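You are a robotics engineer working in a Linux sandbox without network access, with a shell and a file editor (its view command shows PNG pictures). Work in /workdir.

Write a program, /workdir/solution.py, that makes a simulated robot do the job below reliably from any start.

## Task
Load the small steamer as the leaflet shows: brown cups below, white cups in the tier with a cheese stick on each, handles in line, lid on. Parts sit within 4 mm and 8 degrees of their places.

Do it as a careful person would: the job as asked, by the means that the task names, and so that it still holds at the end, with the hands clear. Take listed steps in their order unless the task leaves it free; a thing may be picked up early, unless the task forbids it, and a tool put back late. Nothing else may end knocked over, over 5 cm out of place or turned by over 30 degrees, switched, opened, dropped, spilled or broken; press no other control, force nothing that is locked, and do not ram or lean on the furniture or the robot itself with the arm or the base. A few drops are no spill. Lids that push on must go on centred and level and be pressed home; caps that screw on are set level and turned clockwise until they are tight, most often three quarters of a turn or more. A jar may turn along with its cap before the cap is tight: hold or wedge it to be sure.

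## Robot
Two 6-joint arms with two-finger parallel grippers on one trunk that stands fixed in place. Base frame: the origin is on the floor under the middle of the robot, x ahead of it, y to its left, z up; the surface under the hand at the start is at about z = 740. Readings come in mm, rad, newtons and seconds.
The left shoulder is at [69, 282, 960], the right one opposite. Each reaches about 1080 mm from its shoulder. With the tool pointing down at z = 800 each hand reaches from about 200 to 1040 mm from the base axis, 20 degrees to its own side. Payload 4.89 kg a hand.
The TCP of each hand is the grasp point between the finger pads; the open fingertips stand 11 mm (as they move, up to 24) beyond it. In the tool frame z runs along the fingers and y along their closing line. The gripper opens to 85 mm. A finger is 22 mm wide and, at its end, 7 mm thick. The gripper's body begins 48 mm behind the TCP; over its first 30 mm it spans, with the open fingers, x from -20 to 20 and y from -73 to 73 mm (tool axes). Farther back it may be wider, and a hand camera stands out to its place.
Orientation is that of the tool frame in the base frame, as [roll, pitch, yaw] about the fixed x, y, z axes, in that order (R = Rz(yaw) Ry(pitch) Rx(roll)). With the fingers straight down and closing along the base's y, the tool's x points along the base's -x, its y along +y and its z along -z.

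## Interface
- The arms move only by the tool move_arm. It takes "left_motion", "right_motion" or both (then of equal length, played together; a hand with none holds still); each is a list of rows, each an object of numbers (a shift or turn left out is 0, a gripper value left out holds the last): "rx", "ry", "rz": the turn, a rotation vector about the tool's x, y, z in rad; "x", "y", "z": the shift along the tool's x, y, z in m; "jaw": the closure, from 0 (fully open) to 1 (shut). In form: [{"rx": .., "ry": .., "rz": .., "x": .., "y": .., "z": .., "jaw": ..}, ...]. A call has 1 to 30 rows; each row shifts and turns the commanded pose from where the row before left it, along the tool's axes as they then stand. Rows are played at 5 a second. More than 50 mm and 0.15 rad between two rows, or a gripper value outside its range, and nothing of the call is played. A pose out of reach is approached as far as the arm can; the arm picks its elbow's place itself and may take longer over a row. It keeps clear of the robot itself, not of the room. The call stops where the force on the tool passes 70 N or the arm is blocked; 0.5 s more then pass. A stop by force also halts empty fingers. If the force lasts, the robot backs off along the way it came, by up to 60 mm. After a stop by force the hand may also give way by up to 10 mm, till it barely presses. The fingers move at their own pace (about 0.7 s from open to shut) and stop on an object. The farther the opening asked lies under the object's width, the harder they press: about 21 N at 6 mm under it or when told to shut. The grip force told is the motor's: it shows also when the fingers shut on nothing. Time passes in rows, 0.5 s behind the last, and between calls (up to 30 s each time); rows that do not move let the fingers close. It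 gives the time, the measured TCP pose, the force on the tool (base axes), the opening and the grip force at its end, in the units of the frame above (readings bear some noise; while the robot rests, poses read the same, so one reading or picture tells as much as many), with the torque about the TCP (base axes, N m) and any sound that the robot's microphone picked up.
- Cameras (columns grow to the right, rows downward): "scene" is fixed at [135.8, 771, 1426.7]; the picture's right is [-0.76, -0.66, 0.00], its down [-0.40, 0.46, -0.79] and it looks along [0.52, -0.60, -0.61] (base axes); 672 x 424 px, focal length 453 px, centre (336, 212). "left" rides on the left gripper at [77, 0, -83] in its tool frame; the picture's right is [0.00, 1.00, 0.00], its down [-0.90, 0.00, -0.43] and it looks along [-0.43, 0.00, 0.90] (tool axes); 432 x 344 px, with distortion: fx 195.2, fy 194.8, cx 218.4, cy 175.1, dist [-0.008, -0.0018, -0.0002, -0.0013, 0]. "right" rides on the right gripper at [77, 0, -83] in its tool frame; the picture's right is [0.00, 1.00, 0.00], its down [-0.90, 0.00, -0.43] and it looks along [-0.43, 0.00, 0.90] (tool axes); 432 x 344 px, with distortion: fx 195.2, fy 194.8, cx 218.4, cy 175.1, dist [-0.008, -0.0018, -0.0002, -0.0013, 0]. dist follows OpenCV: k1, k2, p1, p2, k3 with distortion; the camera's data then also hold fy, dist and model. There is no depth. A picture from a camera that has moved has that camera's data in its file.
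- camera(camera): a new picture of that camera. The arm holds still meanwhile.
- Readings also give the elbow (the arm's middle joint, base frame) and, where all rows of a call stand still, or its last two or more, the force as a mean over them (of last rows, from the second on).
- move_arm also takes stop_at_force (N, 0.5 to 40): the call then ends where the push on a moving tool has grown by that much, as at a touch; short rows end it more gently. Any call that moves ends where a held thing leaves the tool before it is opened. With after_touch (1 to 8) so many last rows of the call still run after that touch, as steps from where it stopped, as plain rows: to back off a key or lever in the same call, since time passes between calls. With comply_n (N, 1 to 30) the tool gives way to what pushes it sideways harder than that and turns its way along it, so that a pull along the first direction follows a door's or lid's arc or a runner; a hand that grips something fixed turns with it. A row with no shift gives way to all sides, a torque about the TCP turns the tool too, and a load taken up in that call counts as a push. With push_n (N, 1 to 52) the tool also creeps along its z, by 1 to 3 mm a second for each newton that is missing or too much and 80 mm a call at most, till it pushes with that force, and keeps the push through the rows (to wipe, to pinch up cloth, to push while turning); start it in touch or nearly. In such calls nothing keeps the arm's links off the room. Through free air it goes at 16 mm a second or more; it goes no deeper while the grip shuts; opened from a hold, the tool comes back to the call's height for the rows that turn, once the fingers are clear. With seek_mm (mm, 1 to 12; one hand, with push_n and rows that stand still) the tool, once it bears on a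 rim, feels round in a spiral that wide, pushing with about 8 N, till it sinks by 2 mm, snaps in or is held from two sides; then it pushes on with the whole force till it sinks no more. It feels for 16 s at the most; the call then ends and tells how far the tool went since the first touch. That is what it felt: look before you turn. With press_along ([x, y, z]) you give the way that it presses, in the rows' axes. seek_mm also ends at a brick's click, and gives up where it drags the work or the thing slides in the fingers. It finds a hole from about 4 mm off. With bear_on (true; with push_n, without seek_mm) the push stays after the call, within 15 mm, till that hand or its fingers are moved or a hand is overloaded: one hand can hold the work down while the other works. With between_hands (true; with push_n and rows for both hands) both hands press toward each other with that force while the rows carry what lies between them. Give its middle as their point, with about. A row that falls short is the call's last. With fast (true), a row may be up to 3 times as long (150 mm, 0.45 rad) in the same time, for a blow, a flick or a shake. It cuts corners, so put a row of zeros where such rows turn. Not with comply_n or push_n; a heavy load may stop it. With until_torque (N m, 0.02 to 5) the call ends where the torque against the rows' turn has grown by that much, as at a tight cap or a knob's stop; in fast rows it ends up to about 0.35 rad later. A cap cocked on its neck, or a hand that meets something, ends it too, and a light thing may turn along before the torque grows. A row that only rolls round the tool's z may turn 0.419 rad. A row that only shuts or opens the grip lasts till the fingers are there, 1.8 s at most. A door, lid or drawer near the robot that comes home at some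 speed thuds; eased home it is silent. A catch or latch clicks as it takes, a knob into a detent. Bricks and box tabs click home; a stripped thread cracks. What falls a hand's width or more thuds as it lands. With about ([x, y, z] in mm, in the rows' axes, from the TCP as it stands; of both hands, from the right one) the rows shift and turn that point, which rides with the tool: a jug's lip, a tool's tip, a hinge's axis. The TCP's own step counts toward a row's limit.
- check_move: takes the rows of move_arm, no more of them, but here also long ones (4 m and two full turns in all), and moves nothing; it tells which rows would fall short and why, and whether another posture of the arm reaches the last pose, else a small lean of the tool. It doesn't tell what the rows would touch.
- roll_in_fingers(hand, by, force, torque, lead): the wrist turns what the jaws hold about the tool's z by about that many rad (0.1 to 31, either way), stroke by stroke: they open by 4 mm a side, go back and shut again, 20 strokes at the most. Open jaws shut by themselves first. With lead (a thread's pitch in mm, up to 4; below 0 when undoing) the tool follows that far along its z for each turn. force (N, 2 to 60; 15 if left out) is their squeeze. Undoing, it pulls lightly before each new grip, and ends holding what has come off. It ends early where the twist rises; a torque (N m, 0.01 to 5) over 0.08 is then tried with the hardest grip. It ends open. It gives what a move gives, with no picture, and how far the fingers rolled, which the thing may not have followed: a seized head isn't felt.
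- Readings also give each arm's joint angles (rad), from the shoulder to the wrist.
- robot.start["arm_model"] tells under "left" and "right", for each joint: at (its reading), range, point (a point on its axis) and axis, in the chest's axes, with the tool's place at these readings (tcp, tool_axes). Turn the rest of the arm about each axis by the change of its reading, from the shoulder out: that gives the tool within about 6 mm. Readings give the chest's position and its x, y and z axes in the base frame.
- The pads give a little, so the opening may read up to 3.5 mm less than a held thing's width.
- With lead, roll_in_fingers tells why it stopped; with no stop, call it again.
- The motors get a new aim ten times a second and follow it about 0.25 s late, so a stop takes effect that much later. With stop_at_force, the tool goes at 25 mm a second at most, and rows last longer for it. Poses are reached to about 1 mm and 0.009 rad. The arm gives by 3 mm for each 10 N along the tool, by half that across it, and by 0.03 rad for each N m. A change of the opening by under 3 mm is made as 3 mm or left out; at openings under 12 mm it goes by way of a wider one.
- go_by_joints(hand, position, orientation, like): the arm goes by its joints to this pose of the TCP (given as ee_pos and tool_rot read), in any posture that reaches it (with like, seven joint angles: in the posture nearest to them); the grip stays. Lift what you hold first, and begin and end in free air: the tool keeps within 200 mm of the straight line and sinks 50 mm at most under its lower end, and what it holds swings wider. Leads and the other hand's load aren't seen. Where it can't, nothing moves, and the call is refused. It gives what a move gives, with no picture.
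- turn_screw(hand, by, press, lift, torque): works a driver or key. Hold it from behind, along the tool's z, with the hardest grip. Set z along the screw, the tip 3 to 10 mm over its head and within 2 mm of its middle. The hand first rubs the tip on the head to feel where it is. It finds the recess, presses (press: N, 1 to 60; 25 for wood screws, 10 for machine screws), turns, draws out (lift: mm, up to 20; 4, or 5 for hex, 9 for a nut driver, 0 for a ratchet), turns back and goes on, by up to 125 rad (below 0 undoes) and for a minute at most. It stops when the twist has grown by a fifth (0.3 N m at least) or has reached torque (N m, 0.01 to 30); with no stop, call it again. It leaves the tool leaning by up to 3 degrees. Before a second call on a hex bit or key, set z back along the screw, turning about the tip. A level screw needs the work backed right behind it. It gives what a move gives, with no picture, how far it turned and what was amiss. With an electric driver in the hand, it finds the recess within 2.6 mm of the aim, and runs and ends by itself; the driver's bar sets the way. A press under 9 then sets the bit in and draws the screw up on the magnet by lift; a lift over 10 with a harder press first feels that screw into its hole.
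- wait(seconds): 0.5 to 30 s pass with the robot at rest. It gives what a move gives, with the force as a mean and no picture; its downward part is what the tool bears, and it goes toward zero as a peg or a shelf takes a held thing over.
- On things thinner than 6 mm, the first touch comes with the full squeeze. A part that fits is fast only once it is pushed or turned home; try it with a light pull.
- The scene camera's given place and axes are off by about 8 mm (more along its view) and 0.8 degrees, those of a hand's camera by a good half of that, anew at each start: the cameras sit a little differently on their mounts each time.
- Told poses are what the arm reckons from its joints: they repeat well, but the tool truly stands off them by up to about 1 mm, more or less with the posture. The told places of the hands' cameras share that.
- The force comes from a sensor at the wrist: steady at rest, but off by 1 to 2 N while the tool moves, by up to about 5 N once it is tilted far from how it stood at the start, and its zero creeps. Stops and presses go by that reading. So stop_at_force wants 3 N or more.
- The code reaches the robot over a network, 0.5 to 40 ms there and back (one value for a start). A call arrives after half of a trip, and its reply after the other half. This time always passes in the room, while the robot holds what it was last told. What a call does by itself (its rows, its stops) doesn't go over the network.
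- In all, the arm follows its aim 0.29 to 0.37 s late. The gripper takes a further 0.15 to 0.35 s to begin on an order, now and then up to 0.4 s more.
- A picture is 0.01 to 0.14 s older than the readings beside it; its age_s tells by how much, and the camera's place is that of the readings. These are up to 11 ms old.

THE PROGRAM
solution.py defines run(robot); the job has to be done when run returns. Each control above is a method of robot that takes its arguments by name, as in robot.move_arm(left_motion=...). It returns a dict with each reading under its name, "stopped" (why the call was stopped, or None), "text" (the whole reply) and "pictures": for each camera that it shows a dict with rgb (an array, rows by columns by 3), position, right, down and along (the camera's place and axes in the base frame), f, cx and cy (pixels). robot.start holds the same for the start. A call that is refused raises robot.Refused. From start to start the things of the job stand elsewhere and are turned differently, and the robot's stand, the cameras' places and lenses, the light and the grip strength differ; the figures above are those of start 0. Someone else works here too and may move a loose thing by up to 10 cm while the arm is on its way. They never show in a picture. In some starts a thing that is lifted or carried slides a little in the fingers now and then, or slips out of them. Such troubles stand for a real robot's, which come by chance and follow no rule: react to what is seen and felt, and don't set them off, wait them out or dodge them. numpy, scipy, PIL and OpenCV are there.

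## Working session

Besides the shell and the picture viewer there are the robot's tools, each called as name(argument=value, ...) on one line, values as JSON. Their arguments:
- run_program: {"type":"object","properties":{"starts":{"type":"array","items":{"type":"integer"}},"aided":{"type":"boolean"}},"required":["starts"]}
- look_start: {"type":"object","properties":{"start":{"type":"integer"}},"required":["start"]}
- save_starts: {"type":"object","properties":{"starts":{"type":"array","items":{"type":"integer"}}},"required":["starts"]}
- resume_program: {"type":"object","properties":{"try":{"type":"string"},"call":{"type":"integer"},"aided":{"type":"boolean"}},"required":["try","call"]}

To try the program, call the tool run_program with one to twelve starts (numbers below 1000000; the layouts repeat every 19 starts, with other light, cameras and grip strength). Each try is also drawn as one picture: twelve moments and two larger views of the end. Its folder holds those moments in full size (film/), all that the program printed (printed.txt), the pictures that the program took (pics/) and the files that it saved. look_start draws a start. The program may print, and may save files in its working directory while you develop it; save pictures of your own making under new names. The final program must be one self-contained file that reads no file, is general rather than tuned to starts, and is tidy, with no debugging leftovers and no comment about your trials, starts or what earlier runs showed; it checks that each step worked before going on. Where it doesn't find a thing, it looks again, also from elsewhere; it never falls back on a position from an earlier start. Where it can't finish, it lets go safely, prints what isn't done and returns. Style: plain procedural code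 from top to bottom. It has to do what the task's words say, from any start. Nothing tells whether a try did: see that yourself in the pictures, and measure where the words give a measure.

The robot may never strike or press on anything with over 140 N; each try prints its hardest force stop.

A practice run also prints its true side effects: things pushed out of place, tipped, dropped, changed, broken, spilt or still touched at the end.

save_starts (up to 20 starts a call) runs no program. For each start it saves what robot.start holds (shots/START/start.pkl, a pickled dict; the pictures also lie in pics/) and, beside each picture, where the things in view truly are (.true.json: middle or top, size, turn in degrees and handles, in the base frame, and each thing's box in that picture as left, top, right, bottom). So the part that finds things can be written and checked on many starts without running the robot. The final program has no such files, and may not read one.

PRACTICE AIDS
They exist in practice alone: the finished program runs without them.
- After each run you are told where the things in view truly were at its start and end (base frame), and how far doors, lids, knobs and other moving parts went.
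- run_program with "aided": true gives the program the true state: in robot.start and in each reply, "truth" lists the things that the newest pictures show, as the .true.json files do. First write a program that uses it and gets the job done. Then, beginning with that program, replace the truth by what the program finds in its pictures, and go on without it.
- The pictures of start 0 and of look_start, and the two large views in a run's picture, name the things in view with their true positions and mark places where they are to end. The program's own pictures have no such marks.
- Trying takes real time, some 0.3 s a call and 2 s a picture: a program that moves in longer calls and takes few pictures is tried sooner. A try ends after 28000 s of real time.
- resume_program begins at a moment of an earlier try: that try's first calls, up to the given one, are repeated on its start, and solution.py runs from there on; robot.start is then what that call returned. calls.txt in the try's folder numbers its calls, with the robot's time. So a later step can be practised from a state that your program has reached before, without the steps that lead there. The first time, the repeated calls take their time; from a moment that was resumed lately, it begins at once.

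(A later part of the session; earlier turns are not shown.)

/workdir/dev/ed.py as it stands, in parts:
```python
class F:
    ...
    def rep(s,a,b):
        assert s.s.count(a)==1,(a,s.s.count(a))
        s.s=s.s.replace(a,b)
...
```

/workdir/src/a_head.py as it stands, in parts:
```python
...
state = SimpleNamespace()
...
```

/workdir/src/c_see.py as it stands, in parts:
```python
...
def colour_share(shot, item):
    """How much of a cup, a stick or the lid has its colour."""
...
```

```bash
cd /workdir && cat src/c_see.py src/d_plan.py
```

```text
# ---------------------------------------------------------------- colours and edges

def tints(log):
    """How much redder than green, and greener than blue, a picture or its samples are."""
    return log[..., :2] - log[..., 1:]


def ramp(value, none, full):
    return np.clip((value - none) / (full - none), 0, 1)


def likeness(shot, kind):
    """How much each pixel has the colour of a kind of thing, judged against the board's wood.

    Where a warm light makes the wood nearby yellower, a white cup may be yellower by as much.
    """
    red, yellow = np.moveaxis(tints(shot["log"]) - state.wood[shot["hand"]], -1, 0)
    if kind == "brown cup":
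        return ramp(red, 0.15, 0.35)
    if kind == "stick":
        overexposed = ramp(shot["log"][..., 1], np.log(243), np.log(260))
        return ramp(yellow * (1 + 1.5 * overexposed) - 1.2 * np.maximum(abs(red + 0.06) - 0.08, 0), 0.08, 0.34)
    warmth = yellow - 0.38 * np.minimum(red, 0)
    wood = ((abs(red) < 0.12) & (abs(yellow - 0.04) < 0.1)).astype(np.float32)
    nearby = cv2.blur(warmth * wood, (91, 91)) / (cv2.blur(wood, (91, 91)) + 0.05)
    return ramp(warmth - np.maximum(nearby, 0), -0.04, -0.10)


def in_sight(shot, points, hiding):
    """Which of a table of points are in the picture, and hidden neither by the hand nor by the given round things."""
    eye = camera_pose(shot)[0]
    seen = sample(shot, unhidden(shot), points, 0) > 0.99
    for item in hiding:
        radius = CUP_RIM if item["kind"] in CUPS else RIM_RADIUS
        top = item["p"][2] + RIM_OVER_PLATE.get(item["kind"], CUP_HEIGHT)
        share = np.clip((top - points[..., 2:]) / (eye[2] - points[..., 2:]), 0, 1)
        within = gap(np.linspace(points, points + (eye - points) * share, 5), item["p"]) < radius
        open_to_above = points[..., 2] > item["p"][2] - 2 if item["kind"] != "lid" else points[..., 2] > top
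        seen &= within.all(0) & open_to_above | ~within.any(0)
    return seen


def arcs(radius, z, count, sign=0):
    """Edge runs around a circle."""
    angles = (np.arange(3.0 * count) * 120 / count).reshape(count, 3)
    return [(circle(radius, run, z), circle(1.0, run + 90), z * Z, sign) for run in angles]


def edges(kind, eye):
    """The edges that show from eye, in the thing's own axes, as runs of three points.

    Returns the points, their directions, a point on the inner side of each run, and whether the picture gets
    brighter (1) or darker (-1) toward that side, or may do either (0).
    """
    runs = []
    if kind == "stick":
        centre = STICK_SIZE * Z / 2
        for along, a, b in ((X, Y, Z), (Y, Z, X), (Z, X, Y)):
            for faces in np.array([[a, b], [a, -b], [-a, b], [-a, -b]]):
                middle = centre + faces.sum(0) * (STICK_SIZE / 2 - STICK_BEVEL)
                facing = faces @ (eye - middle) / length(eye)
                if facing.prod() < 0 or along is not Z and facing.min() > 0.15:
                    for shift in (-0.2, 0.2) if along is Y else (0,):
                        points = middle + np.outer(shift + np.array([-1, 0, 1]) * (0.14 if shift else 0.28), along) * STICK_SIZE
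                        runs.append((points, np.tile(along, (3, 1)), centre, 0))
    elif kind == "lid":
        for radius, z in LID_CIRCLES:
            runs += arcs(radius, z, int(radius / 4))
    else:
        flare = (CUP_RIM - CUP_FOOT) / CUP_HEIGHT
        mouth, bottom = eye[2] > CUP_HEIGHT + 0.15 * length(eye), eye[2] < 0
        circles = [(arcs(CUP_RIM, CUP_HEIGHT, 16, int(mouth and kind == "white cup")), mouth), (arcs(CUP_FOOT, 0, 16), bottom)]
        for around, whole in circles:
            runs += [run for run in around if whole or circle(1.0, heading(run[0][1]), -flare) @ eye > CUP_FOOT]
        runs += arcs(CUP_MOUTH, CUP_HEIGHT, 16, -1) if mouth else []
        turning = (CUP_FOOT + flare * eye[2]) / length(eye[:2])
        if abs(turning) < 0.9:
            for angle in heading(eye) + np.degrees(np.arccos(turning)) * np.array([-1, 1]):
                for z in np.linspace(3, CUP_HEIGHT - 5, 6).reshape(2, 3):
                    runs.append((circle(CUP_FOOT + flare * z, angle, z), np.tile(circle(flare, angle, 1.0), (3, 1)),
                                 z[1] * Z, 0))
    return [np.array(part) for part in zip(*runs)]


def best_change(score, spreads):
    """The shift and turn with the highest score, by sampling ever closer around the best ones so far.

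    The score gets a stack of changes and a width that shrinks to 0.
    """
    draws = np.random.default_rng(0).uniform(-1.7, 1.7, (10, 160, 6))
    mean, scatter = np.zeros(6), np.diag(spreads)
    for number, draw in enumerate(draws):
        changes = mean + draw @ scatter
        elite = changes[np.argsort(-score(changes, 0.5 ** number))[:20]]
        mean = elite.mean(0)
        _, sizes, directions = np.linalg.svd(elite - mean, full_matrices=False)
        scatter = sizes[:, None] * directions / np.sqrt(len(elite)) * 1.25
    return mean


def edge_image(shot, kind):
    """Brightness and tints; on a brown cup, white glints count as dark, lest they be taken for its rim."""
    image = np.dstack([shot["log"].mean(-1), tints(shot["log"]) * 1.5])
    if kind == "brown cup":
        image[..., 0] += 5 * np.clip(image[..., 1] / 1.5 - state.wood[shot["hand"]][0] - 0.2, -0.3, 0)
    return image


def fit_edges(shot, item, spreads, held=False):
    """A cup, a stick or the lid moved onto the picture's edges, and how strong these are, from 0 to 1.

    The six spreads tell how far it may shift and turn: in the base's axes or, if it is held, in the tool's axes and
    about the point that is gripped. A white cup's rim is the brighter side only on the board.
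    """
    kind, p, R, eye = item["kind"], item["p"], item["R"], camera_pose(shot)[0]
    points, directions, inner, signs = edges(kind, (eye - p) @ R)
    shows = in_sight(shot, placed(points, p, R), [] if held or kind == "lid" else known(*BIG)).all(1)
    if shows.mean() < 0.25:
        return item, 0.0
    model = np.concatenate([points, points + directions, inner[:, None]], 1)[shows].reshape(-1, 3)
    signs = np.minimum(signs[shows], not held and is_loose(item)) * (tilt_of(item) < 45)
    image = edge_image(shot, kind)
    blur = 0.25 * max(spreads[:3]) * shot["focal"][0] / length(eye - p)
    doubt = np.divide(0.004, np.square(spreads), out=np.zeros(6), where=np.array(spreads) > 0)
    frame = np.kron(np.eye(2), shot["R"].T if held else np.eye(3))
    frame[3:, :3] = np.cross(np.radians(frame[3:, 3:]), -(KNOB_MIDDLE if kind == "lid" else CUP_HEIGHT) * R[:, 2]) * held

    def score(changes, width):
        poses = shifted(item, changes @ frame)
        pixels = project(shot, placed(model, poses["p"], poses["R"])).reshape(len(changes), -1, 7, 2)
        on, along, within = pixels[:, :, :3], pixels[:, :, 3:6] - pixels[:, :, :3], pixels[:, :, 6:] - pixels[:, :, :3]
        inward = along[..., ::-1] * [1, -1] / length(along)[..., None] * (0.7 + blur * width)
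        inward *= np.sign((inward * within).sum(-1, keepdims=True))
        step = np.subtract(*(pixel_values(image, (on + side * inward).reshape(len(changes), -1, 2)) for side in (1, -1)))
        step = step.reshape(len(changes), -1, 3, 3).mean(2)
        step = np.tanh(np.where(signs, signs * step[..., 0], length(step)) / 0.25)
        return step.mean(1) - np.square(changes) @ doubt

    change = best_change(score, spreads)
    return shifted(item, change @ frame), score(change[None], 0)[0]


# ---------------------------------------------------------------- finding things

def middle_of(item):
    return item["p"] + item["R"][..., 2] * {"stick": STICK_THICKNESS, "lid": 0}.get(item["kind"], CUP_HEIGHT) / 2


def floor_under(kind, place):
    """Height of what a small thing rests on there: a cup's batter, a vessel's plate, the board or the table."""
    floors = [item["p"][2] for item in known("pot", "tier") if gap(place, item["p"]) < RIM_RADIUS]
    floors += [cup["p"][2] + BATTER_HEIGHT for cup in known(*CUPS)
               if kind == "stick" and tilt_of(cup) < 45 and gap(place, cup["p"]) < CUP_MOUTH - 6]
    on_the_board = board_distance(place) < (3 if kind == "stick" else 10)
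    return max(floors + [state.board["p"][2] if on_the_board else state.table])


def resting(kind, place, floor, R):
    """A thing with the axes R at rest on a level, with its middle over a place."""
    middle = middle_of(thing(kind, 0 * Z, R))
    if kind == "stick":
        rise = abs(R[2]) @ STICK_SIZE / 2 - middle[2]
    else:
        rise = CUP_FOOT * length(R[2, :2]) + PLATE_HEIGHT.get(kind, 0)
    return thing(kind, [*(place[:2] - middle[:2]), floor + rise], R)


def find_board(shots, around):
    """The board's pose: where its outline has the most wood just within and the most green table just beyond."""
    step, half = 2.0, 680
    grid = plane_grid(around, np.eye(3), half, step)
    seen = [sample(shot, unhidden(shot), grid, 0) for shot in shots]
    wood = sum(np.clip(8 * tints(sample(shot, shot["log"], grid))[..., 0], -1, 1) * mask
               for shot, mask in zip(shots, seen)) / (sum(seen) + 0.1)
    sizes = [tuple(int(cells) * 2 + 1 for cells in (BOARD_HALF + band) / step) for band in (-16, 0, 16)]
    best = (-np.inf, None)
    for yaw in np.arange(-10.0, 10.2, 0.5):
        turned = cv2.warpAffine(wood, cv2.getRotationMatrix2D((half / step, half / step), yaw, 1), wood.shape)
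        inner, whole, outer = (cv2.boxFilter(turned, -1, size, normalize=False) for size in sizes)
        _, score, _, (col, row) = cv2.minMaxLoc(2 * whole - inner - outer)
        if score > best[0]:
            best = (score, thing("board", around + turn(Z, yaw) @ (grid[row, col] - around), turn(Z, yaw)))
    return best[1]


def table_margin(shots):
    """How far the green table goes on in front of the board."""
    margins = np.arange(6.0, 90, 1.5)
    strip = np.stack(np.broadcast_arrays(-BOARD_HALF[0] - margins[:, None], np.linspace(-1, 1, 60) * BOARD_HALF[1],
                                         -BOARD_THICKNESS), -1)
    strip = placed(strip, state.board["p"], state.board["R"])
    red = np.hstack([np.where(in_sight(shot, strip, []), tints(sample(shot, shot["log"], strip))[..., 0], np.nan)
                     for shot in shots])
    red = np.nanmedian(red, 1)
    return margins[np.argmax(red[2:] - red[:-2]) + 1]


def wood_tint(shots):
    spots = np.array([[(x, y, 0) for x in np.linspace(-0.9, 0.9, 15) for y in np.linspace(-0.9, 0.9, 35)]])
    spots = placed(spots * np.append(BOARD_HALF, 0), state.board["p"], state.board["R"])
    tint = np.vstack([tints(sample(shot, shot["log"], spots))[in_sight(shot, spots, [])] for shot in shots])
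    return np.median(tint[(tint[:, 0] > 0.03) & (tint[:, 1] > 0.12)], 0)


def find_vessel(kind, shots, z, levels=(0,)):
    """The best match of a vessel's plate in any of the pictures, if it is a clear one."""
    matches = [search_plate(shot, kind, on_level(shot, shot["centre"], z + level)[0], 280)
               for shot in shots for level in levels]
    score, vessel = max(matches, key=lambda match: match[0])
    return dict(vessel, p=np.append(vessel["p"][:2], z)) if score > {"pot": 0.33, "tier": 0.2}[kind] else None


def possible_lids(shot, around, half, away_from):
    """Lids fitted to the three spots over a level that look most like the black knob, each with its score."""
    grid = plane_grid(around + KNOB_MIDDLE * Z, np.eye(3), half, 3.0)
    light = sample(shot, shot["log"], grid).mean(-1)
    dark = cv2.GaussianBlur(light, (0, 0), 9) - cv2.GaussianBlur(light, (0, 0), 3)
    dark *= cv2.erode(sample(shot, unhidden(shot), grid, 0), np.ones((9, 9))) * (board_distance(grid) < 60)
    for vessel in away_from:
        dark *= gap(grid, vessel["p"]) > 1.8 * RIM_RADIUS
    lids = []
    for _ in range(3):
        knob = grid[np.unravel_index(dark.argmax(), dark.shape)]
        lid, strength = fit_edges(shot, thing("lid", knob - KNOB_MIDDLE * Z, np.eye(3)), [4, 4, 0, 0, 0, 0])
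        lids.append(((dark.max() + 2 * strength) * colour_share(shot, lid), lid))
        dark *= gap(grid, knob) > 40
    return lids


def find_lid(shots):
    """The lid on the board, by its black knob, its grey metal and its circles, if it shows clearly."""
    lids = [lid for shot in shots for lid in possible_lids(shot, state.board["p"], 580, known("pot", "tier"))]
    score, lid = max(lids, key=lambda match: match[0])
    return lid if score > 0.8 else None


def colour_share(shot, item):
    """How much of a cup, a stick or the lid has its colour."""
    if item["kind"] == "stick":
        points = np.array([(x, y, 8) for x in (-3, 3) for y in (-8, 0, 8)])
    elif item["kind"] == "lid":
        points = circle(LID_CIRCLES[2][0], np.arange(0, 360, 15), LID_CIRCLES[2][1])
    else:
        rings = [(15, 27), (19, 29), (23, 30)] if tilt_of(item) < 45 else [(13, 5), (14, 15), (16, 25)]
        points = np.vstack([circle(radius, np.arange(0, 360, 30), z) for radius, z in rings])
    return sample(shot, likeness(shot, item["kind"]), placed(points, item["p"], item["R"])[None]).mean()


def shows_whole(shot, item):
    """Whether a cup or a stick would be in plain view, near enough and not seen from the side."""
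    middle, eye = middle_of(item), camera_pose(shot)[0]
    radius, heights = (12, [[2], [5]]) if item["kind"] == "stick" else (25, [[12], [16]])
    around = middle + circle(radius, np.arange(0, 360, 30), np.array(heights))
    hiding = [other for other in known(*BIG, *CUPS) if other["kind"] in BIG or gap(middle_of(other), middle) > 30]
    return gap(middle, eye) < min(250, 1.1 * (eye[2] - middle[2])) and in_sight(shot, around, hiding).mean() > 0.9


def washed_out(shot, item):
    """Whether the picture is so over-exposed about a cup or a stick that its edges may be lost."""
    green = sample(shot, shot["log"], plane_grid(middle_of(item) + 5 * Z, np.eye(3), CUP_RIM, 3.0))[..., 1]
    return (green > np.log(245)).mean() > 0.25


def rim_map(shot, grid, step):
    """How much each point of a grid looks like the middle of a cup's thin, bright rim."""
    light = sample(shot, shot["log"], grid).mean(-1)
    total = 0
    for angle in np.arange(0.0, 360, 20):
        inside, on, outside = (
            cv2.warpAffine(light, np.column_stack([np.eye(2), circle(-radius / step, angle)[:2]]), light.shape,
                           borderMode=cv2.BORDER_REPLICATE) for radius in (20.4, 23.2, 26.5))
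        total = total + np.clip((on - np.maximum(inside, outside)) / 0.06, -1, 1)
    return total / 18


def seen_size(kind, lying):
    """Height over the floor and radius of the patch that a small thing shows from above."""
    return (8, 6) if kind == "stick" else (21, 15) if lying else (CUP_HEIGHT, 21)


def likely_places(shot, kind, vessel, lying):
    """Middles of the patches that look like a kind of thing, in a vessel or else on and beside the board."""
    eye, step = camera_pose(shot)[0], 1.5
    height, radius = seen_size(kind, lying)
    if vessel:
        height += BATTER_HEIGHT if kind == "stick" else 0
        grid = plane_grid(vessel["p"] + height * Z, np.eye(3), 130, step)
        free = gap(grid, vessel["p"]) < RIM_RADIUS - 3
    else:
        grid = plane_grid(np.append(eye[:2], state.board["p"][2] + height), np.eye(3), 280, step)
        behind = eye + (grid - eye) * (eye[2] - state.table) / (eye[2] - grid[..., 2:])
        front = ((behind if lying else grid) - state.board["p"]) @ state.board["R"][:, 0] + BOARD_HALF[0]
        free = (front > 3 - state.margin) & (board_distance(grid) < 90) & (leaflet_distance(behind) > 0)
        for item in known(*BIG):
            free &= gap(grid, item["p"]) > RIM_RADIUS + 3
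    free &= in_sight(shot, grid, known(*BIG))
    if lying:
        for cup in known(*CUPS):
            free &= (gap(grid, cup["p"]) > CUP_RIM + 8) | (tilt_of(cup) > 45)
        for handle in (point for item in known("pot", "tier") for point in handle_points(item)):
            free &= gap(eye + (grid - eye) * (eye[2] - handle[2]) / (eye[2] - grid[..., 2:]), handle) > 14
    disc = cv2.getStructuringElement(cv2.MORPH_ELLIPSE, (int(2 * radius / step) + 1,) * 2).astype(np.float32)
    score = cv2.filter2D(sample(shot, likeness(shot, kind), grid) * free, -1, disc / disc.sum())
    if kind == "white cup" and not lying:
        score *= ramp(rim_map(shot, grid, step), -0.2, 0.8)
    places = []
    while score.max() > 0.35 and len(places) < 12:
        peak = grid[np.unravel_index(score.argmax(), score.shape)]
        weight = np.maximum(score - 0.8 * score.max(), 0) * (gap(grid, peak) < 15)
        places.append(np.tensordot(weight, grid, 2) / weight.sum())
        score[gap(grid, places[-1]) < radius + 17] = 0
    return places


def rests(shot, kind, place, lying):
    """The spots, with their floors, where a small thing that is seen at a place may be resting."""
    eye, height = camera_pose(shot)[0], seen_size(kind, lying)[0]
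    ray = (place - eye) / (place[2] - eye[2])
    spots = []
    for floor in {floor_under(kind, place + ray * dz) for dz in range(-30, 31, 5)}:
        spot = eye + ray * (floor + height - eye[2])
        if any(floor_under(kind, near) == floor for near in spot + circle(3, SIX)):
            spots.append((spot, floor))
    return spots


def hides_holes(shot, item):
    """Whether the holes that were seen and missed in a picture of a plate agree with a cup that stands or lies on it."""
    body = np.vstack([circle(CUP_FOOT - 2, np.arange(0, 360, 30), 2), circle(CUP_RIM - 2, np.arange(0, 360, 30), 28)])
    hull = cv2.convexHull(project(shot, placed(body, item["p"], item["R"])).astype(np.float32))
    behind = [seen for pixel, seen in shot["holes"] if cv2.pointPolygonTest(hull, pixel, False) > 0]
    if tilt_of(item) > 45:
        return len(behind) >= 2 and not any(behind)
    return sum(behind) < 4


def is_mirage(shot, cup):
    """Whether a white cup is but a glint on the lid or on a vessel's wall, or a part of a bare plate."""
    outside = [(gap(middle_of(cup), big["p"]) - RIM_RADIUS, big["kind"]) for big in known(*BIG)]
    glint = any(distance < 12 and (distance > -12 or kind == "lid") for distance, kind in outside)
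    return glint or not is_loose(cup) and not hides_holes(shot, cup)


def ways_to_rest(shot, kind, place, lying):
    """How a small thing that is seen at a place may be resting: lists of poses, each with spreads and a handicap.

    A stick may stand on its end, and a thing that has tipped off the board may lean on its edge.
    """
    if kind == "stick":
        faces, yaws = [(np.eye(3), 0), (turn(Y, 90) @ turn(Z, 90), 0.08)], (120, 180, 240)
        spreads = [2, 2, 0, 0, 0, 20]
    elif lying:
        faces, yaws, spreads = [(turn(Y, CUP_LYING_TILT), 0)], range(0, 360, 30), [7, 7, 0, 0, 0, 15]
    else:
        faces, yaws, spreads = [(np.eye(3), 0)], [0], [4 if kind == "brown cup" else 2] * 2 + [0] * 4
    ways = [([resting(kind, spot, floor, turn(Z, yaw) @ face) for yaw in yaws], spreads, handicap)
            for spot, floor in rests(shot, kind, place, lying) for face, handicap in faces]
    if 2 < board_distance(place) < 30:
        sides = circle(1.0, yaw_of(state.board) + np.arange(0, 360, 90))
        outward = sides[np.argmax(board_distance(place + sides))]
        spot = place + (LEANING_OFFSET - board_distance(place)) * outward
        axes = turn(np.cross(Z, outward), LEANING_TILT) @ turn(Z, range(0, 180, 30) if kind == "stick" else [0])
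        ways.append(([resting(kind, spot, state.table, R) for R in axes], [3, 3, 0, 4, 4, 12 * (kind == "stick")], 0))
    return ways


def identify(shot, kind, place, lying, evidence):
    """The cup or the stick that explains the picture at a place, if any."""
    needed, colour = evidence
    best = None
    state.fits = []
    for guesses, spreads, handicap in ways_to_rest(shot, kind, place, lying):
        fits = [fit_edges(shot, guess, spreads) for guess in guesses]
        item = max(fits, key=lambda fit: fit[1] + 0.5 * colour_share(shot, fit[0]))[0]
        item, strength = fit_edges(shot, item, np.minimum(np.multiply(spreads, 0.5), [2, 2, 0, 2, 2, 6]))
        item["dbg"] = (strength, colour_share(shot, item))
        state.fits.append(item)
        strength -= handicap
        possible = kind != "white cup" or not is_mirage(shot, item)
        if strength > needed and possible and colour_share(shot, item) > colour:
            best, needed = dict(item, strength=strength, range=length(item["p"] - camera_pose(shot)[0])), strength
    return best

# ---------------------------------------------------------------- choosing grasps

def hold(kind, point, R, on_pad, width, handicap):
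    """A way to hold a thing: its pose in the tool frame, when the tool has the axes R in the thing's frame.

    The thing's point lies at on_pad, measured from the middle of the fingertips.
    """
    p = np.asarray(on_pad) + fingertip(width) * Z - R.T @ point
    return dict(thing(kind, p, R.T), width=width, handicap=handicap)


def holds(kind):
    ways = []
    for tilt in [*np.arange(-50.0, 51, 5), *((-80.0, -65.0, 65.0, 80.0) if kind in CUPS else ())]:
        R, handicap = pointing_down(0, tilt), (tilt / 100) ** 2 + 0.1 * max(tilt / 40, 0) ** 2
        if kind == "lid":
            ways.append(hold(kind, KNOB_MIDDLE * Z, R, -11 * Z, 2 * KNOB_RADIUS, handicap))
        elif kind == "stick":
            corner = 11 * np.clip(tilt / 30, -0.75, 0.75)
            rise = (11 - abs(corner)) * abs(np.sin(np.radians(tilt)))
            for yaw, width, low, extra in ((90, STICK_WIDTH, 2.2, 0), (0, STICK_LENGTH, 6.2, 1.5)):
                ways += [hold(kind, (low + rise) * Z, pointing_down(yaw, tilt), (corner + aside) * X, width,
                              handicap + extra + abs(aside) / 12) for aside in ((0,) if tilt else (0, -5, 5, -9, 9, -12, 12))]
        elif kind == "tier":
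            for angle in (40, 65, 90, 115, 140) if abs(tilt) in (0, 15, 30) else ():
                point = circle(RIM_RADIUS - 1.8, angle, RIM_OVER_PLATE["tier"])
                ways += [hold(kind, point, pointing_down(angle + side, tilt), -31 * Z, 4.0, handicap) for side in (-90, 90)]
        else:
            for depth, aside, extra in ((13, 0, 0), (9.5, 0, 0.15), (9, 5, 0.3), (7, 0, 0.5), (9, 7, 0.55), (6.5, 5.5, 0.6)):
                on_pad = aside * np.sign(tilt) * X - depth * Z
                ways.append(hold(kind, CUP_HEIGHT * Z, R, on_pad, 2 * CUP_RIM, handicap + extra))
    return sorted(ways, key=lambda way: way["handicap"])


def tool_for(load, p, R):
    """Tool pose that puts a load, given in the tool frame, at a pose or at a stack of poses."""
    tool_R = R @ load["R"].T
    return p - tool_R @ load["p"], tool_R


def sidestep(item):
    """The level shift that gets a cup or a stick out from under a handle of the pot, if it is near one."""
    pot = known("pot")[0]
    along, across, _ = (item["p"] - pot["p"]) @ pot["R"]
    near = item["kind"] in SMALL and is_loose(item) and abs(along) < HANDLE_RADIUS + 40 and abs(across) < 65
    return near * np.copysign(HANDLE_RADIUS + 55 - abs(along), along) * pot["R"][:, 0]


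def way_in(kind, p, aside):
    """Where the hand waits over a tool position, and from where it goes straight down to it."""
    hover = p + HOVER[kind] * Z + aside
    return hover, p + (CUP_HEIGHT + 4) * Z if aside.any() else hover


def best_pose(hand, load, target, opening, without, aside=0 * X):
    """Of the tool poses that have the load at the target, alike by its symmetry, the one with the most room.

    Returns a cost, which is infinite if there is no such pose, and the target turned to suit. A wrist roll near
    the load's "roll", if it has one, is preferred.
    """
    spins = (0.0, 180.0) if load["kind"] in ("stick", "tier") else np.arange(0.0, 360, 7.5)
    frames = target["R"] @ turn(Z, spins)
    p, R = tool_for(load, target["p"], frames)
    hover, entry = way_in(load["kind"], p, aside)
    good = reachable(hand, p, R, 6) & reachable(hand, hover, R, 6) & (R[:, 2, 2] < -0.55)
    if not good.any():
        return np.inf, None
    frames, p, R, hover, entry = frames[good], p[good], R[good], hover[good], entry[good]
    rings = obstacles(without)
    rings = rings[beside(target["p"], rings) < np.where(rings[:, 4] > target["p"][2] + 40, 300, 170)]
    stages = [(p, False), (entry, False), ((entry + hover) / 2, False), (hover, True)] if aside.any() else [(p, True)]
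    room = np.min([clearance(hand, at, R, opening, rings, from_above) for at, from_above in stages], 0)
    stretch, roll, _ = arm_posture(hand, hover, R)
    cost = np.exp(-room / 3).sum(-1) + np.exp((stretch - ARM_REACH) / 8) + 0.03 * (roll / 180) ** 2 + R[:, 2, 1] ** 2
    cost += 0.04 * length(R[..., 0] - tool_pose(hand)[1][:, 0]) + 0.12 * ((roll - load.get("roll", roll)) / 180) ** 2
    cost[room.min(-1) < 1] = np.inf
    return cost.min(), thing(target["kind"], target["p"], frames[np.argmin(cost)])


def pick_pose(hand, load, item):
    """As best_pose, with the opening to use; the fingers open wide only where there is room for that."""
    best = (np.inf, None, None)
    for play, handicap in zip(PLAY[item["kind"]], (0, 0.3)):
        if handicap < best[0]:
            opening = load["width"] + 2 * play
            cost, frame = best_pose(hand, load, item, opening, [item, *under(item)], sidestep(item))
            if cost + handicap < best[0] and (handicap or is_loose(item)):
                best = (cost + handicap, frame, opening)
    return best


def put_pose(hand, load, goal, item=None):
    return best_pose(hand, load, goal, load["width"] + 2 * PLAY[goal["kind"]][1], [item, *under(goal)])


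def is_loose(item):
    """Whether a thing stands on the board or the table, not in or on a vessel."""
    return not any(other is not item and gap(other["p"], item["p"]) < RIM_RADIUS + 40 * (item["kind"] in BIG)
                   and other["p"][2] < item["p"][2] + 5 for other in known("pot", "tier"))


def under(item):
    """The cup that a stick lies on, if any, as a list."""
    return [cup for cup in state.things if item["kind"] == "stick" and cup["kind"] == "white cup"
            and gap(cup["p"], item["p"]) < CUP_MOUTH]


def tried_before(hand, item, load):
    """A cost for each earlier attempt at a thing that still lies there; no way is tried more than three times."""
    alike = [same_hand == hand and length(R - load["R"]).max() < 0.2
             for same_hand, p, R in state.attempts if length(p - item["p"]) < 10]
    return 0.15 * len(alike) + 0.5 * sum(alike) if sum(alike) < 3 else np.inf


def plan(items, goal):
    """The hand, the item and the hold that get one of the items to the goal best, or None."""
    least, best = np.inf, None
    for way in holds(goal["kind"]):
        for hand in HANDS:
            if way["handicap"] + 0.08 > least:
                return best
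            cost, frame = put_pose(hand, way, goal, items[0])
            cost += way["handicap"]
            if cost + 0.08 < least:
                load = dict(way, roll=arm_posture(hand, *tool_for(way, frame["p"], frame["R"]))[1])
                for item in items:
                    total = cost + pick_pose(hand, load, item)[0] + tried_before(hand, item, load)
                    if total < least:
                        least, best = total, (hand, item, load)
    return best
```

```bash
cd /workdir && cat src/e_track.py
```

```text
# ---------------------------------------------------------------- keeping track

def forget(item):
    state.things = [other for other in state.things if other is not item]


def missing():
    """The kinds of which not all things are known or in a hand."""
    held = state.held.load["kind"] if state.held else None
    return [kind for kind in BIG + SMALL if len(known(kind)) + (kind == held) < (6 if kind in SMALL else 1)]


def steamer():
    """The uppermost vessel of the steamer as it stands so far."""
    return known("tier" if "tier" in state.done else "pot")[0]


def uncovered(vessel):
    return not any(gap(item["p"], vessel["p"]) < RIM_RADIUS and item["p"][2] > vessel["p"][2] + 20 for item in known(*BIG))


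def within(item, vessel):
    return gap(item["p"], vessel["p"]) < RIM_RADIUS and -5 < item["p"][2] - vessel["p"][2] < TIER_OVER_POT - 5


def relocate(vessel, pose):
    """Give a vessel a new pose, and take along what it holds, and the pot under a tier that is seated."""
    p, spin = vessel["p"], Rotation.from_matrix(pose["R"] @ vessel["R"].T).as_matrix()
    for item in state.things:
        if within(item, vessel) or "tier" in state.done and gap(item["p"], p) < RIM_RADIUS:
            item.update(p=pose["p"] + spin @ (item["p"] - p), R=spin @ item["R"])


def holes_in_sight(shot, vessel, pose, hiding):
    """Which holes would show if the vessel, with the cups in it, were at a pose."""
    holes = placed(HOLES, pose["p"], pose["R"])
    cups = [thing(cup["kind"], pose["p"] + pose["R"] @ ((cup["p"] - vessel["p"]) @ vessel["R"]), cup["R"])
            for cup in known(*CUPS) if within(cup, vessel)] + list(hiding)
    shown = in_sight(shot, holes[None], [pose, *cups])[0]
    for cup in cups:
        shown &= gap(holes, cup["p"]) > CUP_RIM
    return shown


def plate_in(shot, vessel, guess, free, hiding=()):
    """The vessel's pose from its holes, if enough of those that should show lie near where the guess has them.

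    A free vessel may be tilted, and may have anything beneath its holes.
    """
    fitted, agreeing = fit_plate(shot, guess, np.array([5, 5, 5, 3, 3, 3] if free else [3, 3, 1, 0.01, 0.01, 2]))
    expected = holes_in_sight(shot, vessel, fitted, hiding)
    fitted["dbg"] = (len(agreeing), expected.sum(), expected[agreeing].sum())
    if expected[agreeing].sum() < max(7, (0.25 if free else 0.4) * expected.sum()):
        return None
    pixels = project(shot, placed(HOLES, fitted["p"], fitted["R"]))
    shot["holes"] = [(tuple(pixel), number in agreeing) for number, pixel in enumerate(pixels)]
    return fitted if free else thing(fitted["kind"], fitted["p"], turn(Z, yaw_of(fitted)))


def measure(shot, item, guess=None, hiding=()):
    """Bring the pose of the pot, the tier or the lid up to date; tells whether the picture shows it about there."""
    free = item["kind"] not in state.done and not is_loose(item)
    if item["kind"] == "lid":
        spreads = [2.5, 2.5, 2.5, 2, 2, 0] if free else [3, 3, 0, 0, 0, 0]
        others = [lid for score, lid in possible_lids(shot, item["p"], 150, []) if score > 0.6]
        fitted, strength = max((fit_edges(shot, lid, spreads) for lid in [item, *others]), key=lambda fit: fit[1])
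        state.plate_dbg = [round(strength, 2), round(colour_share(shot, fitted), 2)]
        if strength < 0.24 or colour_share(shot, fitted) < 0.6:
            return False
        item.update(fitted)
        return True
    fitted = plate_in(shot, item, guess or item, free, hiding)
    if fitted:
        relocate(item, fitted)
    return fitted is not None


def confirm(shot, item, hiding=()):
    """Measure the pot, the tier or the lid; it is no trouble if too little of a plate shows to tell."""
    hidden = item["kind"] != "lid" and holes_in_sight(shot, item, item, hiding).sum() < 14
    if not (measure(shot, item, None, hiding) or hidden or follow(shot, item, hiding)):
        raise Trouble(f"the {item['kind']} is not where it was")


def same_thing(a, b):
    """Whether two sightings are too near each other to be two things, allowing for a mistaken floor."""
    reach = 12.5 if a["kind"] == "stick" else 35
    return gap(middle_of(a), middle_of(b)) < reach + min(abs(a["p"][2] - b["p"][2]), 12)


def differs(a, b):
    turned = a["kind"] == "stick" and abs(wrap(yaw_of(a) - yaw_of(b), 180)) > 15
    return turned or length(middle_of(a) - middle_of(b)) > 4 or abs(tilt_of(a) - tilt_of(b)) > 30


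def observe_kind(shot, kind, vessel, tipped):
    """Bring the things of one kind up to date, in a vessel or else on the board; tipped adds a search for lying cups."""
    here = [item for item in known(kind) if (within(item, vessel) if vessel else is_loose(item))]
    watched = [item for item in here if shows_whole(shot, item)]
    places = [(place, False, EVIDENCE[kind]) for place in likely_places(shot, kind, vessel, False)]
    for item in watched:
        lying = tilt_of(item) > 45
        place = np.append(middle_of(item)[:2], floor_under(kind, middle_of(item)) + seen_size(kind, lying)[0])
        if lying or not any(length(place - other[0]) < 3 for other in places):
            places.append((place, lying, STILL_LYING_EVIDENCE if lying and kind in CUPS else EVIDENCE[kind]))
    if tipped and kind in CUPS:
        places += [(place, True, LYING_EVIDENCE[kind]) for place in likely_places(shot, kind, vessel, True)]
    found = [item for candidate in places if (item := identify(shot, kind, *candidate))]
    kept = []
    for item in sorted(found, key=lambda item: 0.2 * (tilt_of(item) > 45) - item["strength"]):
        if any(same_thing(item, other) for other in kept) or not shows_whole(shot, item):
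            continue
        kept.append(item)
        old = next((other for other in here if same_thing(item, other)), None)
        if old is None and (not vessel or kind in missing()):
            state.things.append(item)
        elif old and item["range"] < old["range"] * (2 if differs(item, old) else 1.3):
            old.update(item)
    for item in watched:
        near = length(item["p"] - camera_pose(shot)[0]) < 1.3 * max(item["range"], 200)
        unseen = not any(same_thing(item, other) for other in found) and not washed_out(shot, item)
        if unseen and (near or colour_share(shot, item) < 0.1):
            forget(item)


def observe(shot, vessel=None, tipped=()):
    """Bring the cups and sticks on the board, and in a vessel that has been measured in this picture, up to date."""
    for kind in SMALL:
        if kind not in state.done:
            if vessel and (kind == "brown cup" or "tier" in state.done):
                observe_kind(shot, kind, vessel, kind in tipped)
            observe_kind(shot, kind, None, kind in tipped)


def look_from_either(place, distance):
    """A picture of a place by the hand on its side, or else by the other one; None if neither can.

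    After every second setback in a row the other hand goes first.
    """
    on_the_left = (place - state.board["p"]) @ state.board["R"][:, 1] > 0
    swapped = state.setbacks > 0 and state.setbacks % 2 == 0
    for hand in HANDS if on_the_left != swapped else HANDS[::-1]:
        if len(viewpoints(hand, place, distance)[0]):
            return look_at(hand, place, distance)
    return None


def inspect(item):
    """Look at the pot, the tier or the lid from above, follow it if it has moved, and see what it holds."""
    for distance in (240, 340, 240, 400, 260):
        shot = look_from_either(item["p"] + (40 * Z if item["kind"] == "lid" else 0), distance)
        if shot and measure(shot, item) and distance < 300:
            return observe(shot, item if item["kind"] != "lid" and uncovered(item) else None, missing())
        if shot and distance > 300:
            follow(shot, item)
    if item["kind"] != "pot" and item["kind"] not in state.done:
        forget(item)
    raise Trouble(f"the {item['kind']} is not where it was")


def follow(shot, item, hiding=()):
    """Find the pot, the tier or the lid anew in a picture of where it was."""
    if item["kind"] == "lid":
        return measure(shot, item)
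    guess = search_plate(shot, item["kind"], item["p"], 140)[1]
    guess = turned_like(guess, item, 60) if item is steamer() else turned_like(line_up_with_handles([shot], guess), item, 180)
    return measure(shot, item, guess, hiding)


def on_board(x, y):
    return state.board["p"] + state.board["R"] @ [x, y, 0]


def notice_big(shots):
    """Add the tier and the lid to the known things, if they are missing and stand on the board in the pictures."""
    if "tier" in missing():
        tier = find_vessel("tier", shots, state.board["p"][2] + PLATE_HEIGHT["tier"])
        if tier and gap(tier["p"], known("pot")[0]["p"]) > 1.9 * RIM_RADIUS:
            state.things.append(line_up_with_handles(shots, tier))
    if "lid" in missing():
        state.things += filter(None, [find_lid(shots)])


def search(near=()):
    """Look at ever more places until nothing is missing, each time from a little elsewhere."""
    state.searches += 1
    views = [(place, 300) for place in near]
    if set(missing()) & set(BIG):
        views += [(on_board(70, y), 380) for y in (-330, 330, -150, 150)]
    views += [(on_board(-195, y), 280) for y in (-420, -280, -140, 0, 140, 280, 420)]
    views += [(on_board(x, y), 320) for x in (-60, 140) for y in (450, 170, -170, -450)]
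    for place, distance in views:
        shot = missing() and look_from_either(place + circle(30, 137 * state.searches), distance)
        if shot:
            notice_big([shot])
            observe(shot)
            observe(shot, None, missing())
```

```bash
cd /workdir && cat src/f_job.py
```

```text
# ---------------------------------------------------------------- picking and placing

def squeeze(load):
    """The opening to ask for when gripping; a stick is only just squeezed, the less the stronger the fingers are."""
    gentle = max(42 / state.strength, 1.25)
    return load["width"] - {"stick": gentle, "tier": 4.0, "lid": 13.0}.get(load["kind"], 7.5)


def grip(hand, load):
    """Close the fingers on a thing. Only they can tell that a stick lies on its narrow side: it is thinner then."""
    set_opening(hand, squeeze(load))
    if load["width"] == STICK_WIDTH and opening_of(hand) < STICK_WIDTH - 0.8:
        load["width"] = STICK_THICKNESS
        set_opening(hand, squeeze(load))


def holding(hand, load):
    return grip_of(hand) > 0.8 and max(squeeze(load), 1.5) < opening_of(hand) < load["width"] + 3.5


def check_grip(hand, load):
    if not holding(hand, load):
        raise Trouble(f"the {load['kind']} has slipped out")


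def close_to(hand, p, R):
    now_p, now_R = tool_pose(hand)
    return length(p - now_p) < 7 and length(R - now_R).max() < 0.3


def look_at_item(hand, item):
    """Bring the thing under the hand, and its neighbours, up to date."""
    shot = snap(hand)
    big = item if item["kind"] in BIG else next((vessel for vessel in known("pot", "tier") if within(item, vessel)), None)
    if big:
        confirm(shot, big)
    observe(shot, big if big is not item else None)
    if not among(item, state.things):
        raise Trouble(f"the {item['kind']} is not where it was")


def pick(hand, item, load):
    kind = item["kind"]
    park(other_hand(hand))
    state.attempts.append((hand, item["p"], load["R"]))
    for looks in range(5):
        _, frame, opening = pick_pose(hand, load, item)
        if frame is None or looks == 4:
            raise Trouble(f"the {kind} cannot be gripped as planned")
        p, R = tool_for(load, frame["p"], frame["R"])
        hover, entry = way_in(kind, p, sidestep(item))
        if looks and close_to(hand, hover, R):
            break
        travel(hand, hover, R, opening)
        look_at_item(hand, item)
    move_through(hand, [(hover, R), (entry, R)])
    if abs(opening_of(hand) - opening) > 2.5:
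        set_opening(hand, opening)
    if lower(hand, p, R, p[2] + 1) < p[2] + 2.5:
        grip(hand, load)
        if holding(hand, load):
            forget(item)
            state.strength = max(state.strength, grip_of(hand))
            state.held = SimpleNamespace(hand=hand, load=load, item=item)
            load["roll"] = arm_posture(hand, p, R)[1]
            move_through(hand, [(entry, R), (hover, R)], 20)
            if not holding(hand, load):
                move_through(hand, [(hover, R)])
            return check_grip(hand, load)
        set_opening(hand, opening)
        if kind in SMALL:
            forget(item)
    move_through(hand, [(entry, R), (hover, R)])
    look_at_item(hand, item)
    raise Trouble(f"the {kind} was not gripped")


def held_pose(hand, load):
    p, R = tool_pose(hand)
    return thing(load["kind"], p + R @ load["p"], R @ load["R"])


def find_in_fingers(shot, item):
    """The pose of a held thing: the expected one, unless the picture clearly tells of another."""
    if item["kind"] == "stick":
        return item
    if item["kind"] == "tier":
        return plate_in(shot, item, item, True) or plate_in(shot, item, nearest_plate(shot, item), True) or item
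    nudged, least = fit_edges(shot, item, STEADY, held=True)
    slid = item
    for share in (1, 0.5):
        slid, strength = fit_edges(shot, slid, share * np.array(SLIDE[item["kind"]]), held=True)
    state.load_dbg = [least, strength]
    if strength > max(least + 0.15, 0.25):
        return slid
    return nudged if least > 0.15 and length(middle_of(nudged) - middle_of(item)) > 2 else item


def look_at_load(hand, load):
    """Bring the pose of the held thing in the fingers up to date; returns the picture."""
    check_grip(hand, load)
    shot = snap(hand)
    fitted = find_in_fingers(shot, held_pose(hand, load))
    load.update(p=(fitted["p"] - shot["p"]) @ shot["R"], R=shot["R"].T @ fitted["R"])
    return shot


def put(hand, load, aim, vessel=None, leeway=6.0):
    """Set the held thing down where aim() tells, if it touches no higher than leeway over that.

    The vessel is the one that it goes into, if that can be watched.
    """
    kind = load["kind"]
    for looks in range(5):
        frame = put_pose(hand, load, aim())[1]
        if frame is None or looks == 4:
            raise Trouble(f"the {kind} cannot be set down as it is held")
        p, R = tool_for(load, frame["p"], frame["R"])
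        hover = p + HOVER[kind] * Z
        if looks and close_to(hand, hover, R):
            break
        travel(hand, hover, R, load=load)
        shot = look_at_load(hand, load)
        if vessel:
            confirm(shot, vessel, [held_pose(hand, load)] if kind in CUPS else [])
    above, below = {"stick": (5, 4), "tier": (14, 14), "lid": (14, 14)}.get(kind, (7, 14))
    move_through(hand, [(hover, R)])
    height = lower(hand, p + above * Z, R, p[2] + above + 1)
    if height < p[2] + above + 2:
        height = lower(hand, p - below * Z, R, p[2] + 1.5, 0.6 if kind == "stick" else 1.0)
    if not holding(hand, load) or not -12 < height - p[2] < leeway:
        move_through(hand, [(hover, R)], 20)
        raise Trouble(f"the {kind} did not go down into its place")
    item = state.held.item
    item.update(frame, range=300.0, on_side=load["width"] == STICK_THICKNESS)
    set_opening(hand, load["width"] + 2 * PLAY[kind][1])
    state.things.append(item)
    state.held = None
    move_through(hand, [(tool_pose(hand)[0] + 15 * Z, R)], 5)
    move_through(hand, [(hover, R)])
    return item


def free_places(item, count):
    """Poses on the board with room around them, the handiest first.

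    A stick on its side is to roll over; a lying cup is to stand, or failing that to lie with its mouth to the robot.
    """
    kind, rings = item["kind"], obstacles([item])[1:]
    rings[:, 3] += rings[:, 2]
    rings[:, 2] = 0
    foot = {"tier": RIM_RADIUS, "lid": RIM_RADIUS - 30}.get(kind, 45)
    xs, ys = (np.arange(foot - half, half - foot, 12.0) for half in BOARD_HALF)
    spots = np.array([on_board(x, y) for x in xs for y in ys])
    axes = turn(Z, [90, yaw_of(item)] if kind == "stick" else [yaw_of(item)]) @ turn(Y, 60 * item.get("on_side", 0))
    lying = turn(Z, [180, 130, 230]) @ turn(Y, CUP_LYING_TILT) if kind in CUPS and tilt_of(item) > 45 else []
    own = np.array(outline(resting(kind, np.zeros(3), 0, axes[0])))
    room = (beside(spots[:, None, :2] + own[:, :2], rings) - own[:, 2:3] - own[:, 3:4]).min(1)
    towering = 0.5 * np.maximum(rings[:, 4] - state.board["p"][2] - CUP_HEIGHT, 0) * (kind in SMALL)
    handy, ample = (item["p"], 90) if kind in BIG else (on_board(-100, 0), 50)
    cost = 0.03 * gap(spots, handy) - np.minimum((room - towering).min(1), ample)
    best = spots[[n for n in np.argsort(cost) if room[n].min() > 5][:6 * count:6]]
    return [resting(kind, spot, state.board["p"][2], R) for group in (axes, lying) for spot in best for R in group]


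def set_aside(hand, load):
    """Put the held thing down on a free part of the board."""
    place = next((place for place in free_places(state.held.item, 20) if put_pose(hand, load, place)[1]), None)
    if place is None:
        raise Trouble(f"there is no room to put the {load['kind']} down")
    look_at_item(hand, put(hand, load, lambda: place, leeway=18.0))


def neighbours(items):
    """The loose things that are close enough to one of the items to be in the hand's way, the closest first."""
    def apart(other):
        radius = RIM_RADIUS if other["kind"] in BIG else CUP_RIM
        return min(gap(middle_of(other), middle_of(item)) for item in items) - radius

    loose = [other for other in known("tier", "lid", *SMALL) if is_loose(other) and not among(other, items)]
    return sorted((other for other in loose if apart(other) < (90 if other["kind"] in BIG else 50)), key=apart)


def regrasp(items):
    """Put one of the things, or else a neighbour, on a free part of the board; failing that, they are sought anew."""
    for item in items + neighbours(items):
        for place in free_places(item, 5):
            way = plan([item], place)
            if way:
                hand, _, load = way
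                pick(hand, item, load)
                return set_aside(hand, load)
    for item in filter(is_loose, items):
        forget(item)
    raise Trouble(f"no {items[0]['kind']} can be gripped")


# ---------------------------------------------------------------- the job

def goals(kind):
    """The poses in which the things of a kind are to end."""
    base = known("pot" if kind in ("brown cup", "tier") else "tier")[0]
    if kind in BIG:
        rise = TIER_OVER_POT if kind == "tier" else RIM_OVER_PLATE["tier"] - LID_SKIRT
        return [thing(kind, base["p"] + rise * Z, base["R"])]
    seats = [thing(kind, base["p"] + base["R"] @ circle(SEAT_RADIUS, angle), base["R"] @ turn(Z, angle)) for angle in SIX]
    for seat in seats if kind == "stick" else ():
        cups = [cup["p"] for cup in known("white cup") if length(cup["p"] - seat["p"]) < 5]
        seat["p"] = np.mean([seat["p"], *cups], 0) + BATTER_HEIGHT * Z
    return seats


def settled(item, goal):
    turned = abs(wrap(yaw_of(item) - yaw_of(goal), 180)) if item["kind"] in ("stick", "tier") else 0
    return gap(item["p"], goal["p"]) < 2.8 and abs(item["p"][2] - goal["p"][2]) < 3 and max(turned, tilt_of(item)) < 5


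def vacant(kind):
    return [number for number, goal in enumerate(goals(kind)) if not any(settled(item, goal) for item in known(kind))]


def move_next(kind):
    """Bring one thing of a kind to a place that is still vacant."""
    places = goals(kind)
    spare = [item for item in known(kind) if not any(settled(item, goal) for goal in places)]
    if not spare:
        raise Trouble(f"a {kind} is missing")
    strays = [item for item in spare if not is_loose(item)]
    tumbled = [item for item in spare if item.get("on_side") or kind == "stick" and board_distance(middle_of(item)) > 3]
    if tumbled or strays and kind in BIG:
        return regrasp(tumbled or strays)
    if strays:
        spare, numbers = strays[:1], [min(vacant(kind), key=lambda n: gap(places[n]["p"], strays[0]["p"]))]
    else:
        numbers = sorted(vacant(kind), key=lambda n: -length(places[n]["p"][:2]))
    if kind in BIG:
        inspect(steamer())
    for number in numbers:
        way = plan(spare, goals(kind)[number])
        if way:
            break
    else:
        return regrasp(spare)
    hand, item, load = way
    pick(hand, item, load)
    if load["width"] == STICK_THICKNESS:
        return set_aside(hand, load)
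    put(hand, load, lambda: goals(kind)[number], None if kind in BIG else steamer())
    if kind in BIG:
        inspect(item)
    else:
        look_at_item(hand, item)


def recover():
    """Put down what is held, look at everything anew, and find what is missing."""
    near = []
    if state.held and holding(state.held.hand, state.held.load):
        set_aside(state.held.hand, state.held.load)
    elif state.held:
        item, place = state.held.item, held_pose(state.held.hand, state.held.load)["p"]
        state.held = None
        near = [np.append(place[:2], state.board["p"][2])]
        if item["kind"] in BIG and gap(place, steamer()["p"]) < 40:
            state.things.append(goals(item["kind"])[0])
    for item in known(*BIG):
        if uncovered(item) and (item is steamer() or item["kind"] not in state.done):
            inspect(item)
    search(near)


def complete(kind):
    """Bring all things of a kind to their places, and see that they are there."""
    troubled = False
    for _ in range(24 if kind in SMALL else 10):
        try:
            if troubled:
                recover()
            else:
                move_next(kind)
                state.setbacks = 0
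            if kind in SMALL and not vacant(kind):
                inspect(steamer())
            troubled = False
        except (Trouble, state.robot.Refused) as trouble:
            print(f"Trouble: {trouble}.")
            troubled, state.setbacks = True, state.setbacks + 1
        if not troubled and not vacant(kind):
            return state.done.append(kind)
    raise Trouble(f"placing the {kind} keeps failing")


def find_pot():
    """Find the pot and calibrate both cameras on it; returns the pictures that were taken from high up."""
    shots, level = [], state.board["p"][2]
    for attempt, x in enumerate((800, 680, 920)):
        shots += filter(None, [look_from_either(np.array([x, y, level]), 400) for y in (170, -170)])
        pot = find_vessel("pot", shots[-2:], level + PLATE_HEIGHT["pot"], range(-24, 25, 8))
        if pot:
            state.things = [pot]
            state.board = find_board(shots, np.append(pot["p"][:2], level))
            try:
                for hand in HANDS[::-1]:
                    pot.update(calibrate(hand, pot, attempt))
                return shots
            except Trouble as trouble:
                print(f"Trouble: {trouble}.")
    raise Trouble("the pot is not to be seen well enough")


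def take_stock():
    """Find the board and everything on it."""
    shots = find_pot()
    state.board["p"][2] = known("pot")[0]["p"][2] - PLATE_HEIGHT["pot"]
    state.table = state.board["p"][2] - BOARD_THICKNESS
    survey = list(filter(None, [look_from_either(on_board(-100, y), 350) for y in (345, 115, -115, -345)]))
    shots += survey
    state.board = find_board(shots, state.board["p"])
    state.margin = table_margin(shots)
    state.wood = {hand: wood_tint([shot for shot in shots if shot["hand"] == hand]) for hand in HANDS}
    notice_big(shots)
    for shot in survey:
        observe(shot)
    search()


def withdraw():
    """Put down what is still held, if need be right where it is, and take the hands away."""
    if state.held:
        hand, load = state.held.hand, state.held.load
        try:
            set_aside(hand, load)
        except (Trouble, state.robot.Refused):
            p, R = tool_pose(hand)
            if state.held and holding(hand, load):
                move_through(hand, [(np.append(p[:2], state.table + 30), R)], stop_at_force=3)
                set_opening(hand, load["width"] + 12)
                move_through(hand, [(p, R)], 10)
            state.held = None
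    for hand in HANDS:
        try:
            park(hand, 200)
        except (Trouble, state.robot.Refused) as trouble:
            print(f"The {hand} hand stays where it is: {trouble}.")


def run(robot):
    state.robot, state.reading = robot, robot.start
    state.shoulder = {hand: np.add(robot.start["arm_model"][hand]["point"][0], robot.start["chest position"])
                      for hand in HANDS}
    state.mount = {hand: told_mount(hand) for hand in HANDS}
    state.table = TABLE_Z
    state.board = thing("board", [750, 0, TABLE_Z + BOARD_THICKNESS], np.eye(3))
    state.things, state.done, state.attempts = [], [], []
    state.held, state.strength, state.searches, state.setbacks = None, 21.0, 0, 0
    steps = ["brown cup", "tier", "white cup", "stick", "lid"]
    try:
        take_stock()
        for kind in steps:
            complete(kind)
    except (Trouble, robot.Refused) as trouble:
        print(f"Stopped: {trouble}. Not done: {', '.join(steps[len(state.done):])}.")
    withdraw()
```

```bash
cd /workdir && rm -rf src_034 && cp -r src src_034 && cat dev/ed.py dev/lint.py && python3 - <<'EOF'
import sys; sys.path.insert(0,'dev'); from ed import F
with F('c_see') as rep:
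    rep('''    state.fits = []\n''', '')
    rep('''        item["dbg"] = (strength, colour_share(shot, item))
        state.fits.append(item)
''', '')
with F('e_track') as rep:
    rep('''    fitted["dbg"] = (len(agreeing), expected.sum(), expected[agreeing].sum())\n''', '')
    rep('''        state.plate_dbg = [round(strength, 2), round(colour_share(shot, fitted), 2)]\n''', '')
with F('f_job') as rep:
    rep('''    state.load_dbg = [least, strength]\n''', '')
EOF
grep -n "dbg\|fits\b" src/*.py; awk 'length > 120 {print FILENAME": "FNR": "length}' src/*.py
```

```text
class F:
    def __init__(s,p): s.p='/workdir/src/'+p+'.py' if '/' not in p else p; s.s=open(s.p).read()
    def __enter__(s): return s.rep
    def rep(s,a,b):
        assert s.s.count(a)==1,(a,s.s.count(a))
        s.s=s.s.replace(a,b)
    def __exit__(s,t,*a):
        if t is None: open(s.p,'w').write(s.s)
import ast,sys,builtins,symtable
src=open(sys.argv[1]).read(); tree=ast.parse(src)
top=symtable.symtable(src,'s','exec'); defined={s.get_name() for s in top.get_symbols() if s.is_assigned() or s.is_imported() or s.is_namespace()}
used=set()
def walk(t):
    for s in t.get_symbols():
        if s.is_referenced() and (s.is_global() or t is top):
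            used.add(s.get_name())
            if s.get_name() not in defined and not hasattr(builtins,s.get_name()): print('undefined',s.get_name(),t.get_name())
    for c in t.get_children(): walk(c)
walk(top)
print('unused:',sorted(n for n in defined-used if not n.startswith('_')),'lines',src.count('\n'))
src/c_see.py:373:        fits = [fit_edges(shot, guess, spreads) for guess in guesses]
src/c_see.py:374:        item = max(fits, key=lambda fit: fit[1] + 0.5 * colour_share(shot, fit[0]))[0]
src/b_cam.py: 94: 121
src/c_see.py: 65: 128
src/c_see.py: 73: 127
src/c_see.py: 127: 121
src/c_see.py: 135: 121
src/c_see.py: 329: 121
src/d_plan.py: 24: 126
src/d_plan.py: 28: 124
src/d_plan.py: 30: 125
src/e_track.py: 21: 123
src/e_track.py: 97: 121
src/e_track.py: 166: 126
src/f_job.py: 36: 122
src/f_job.py: 207: 122
```

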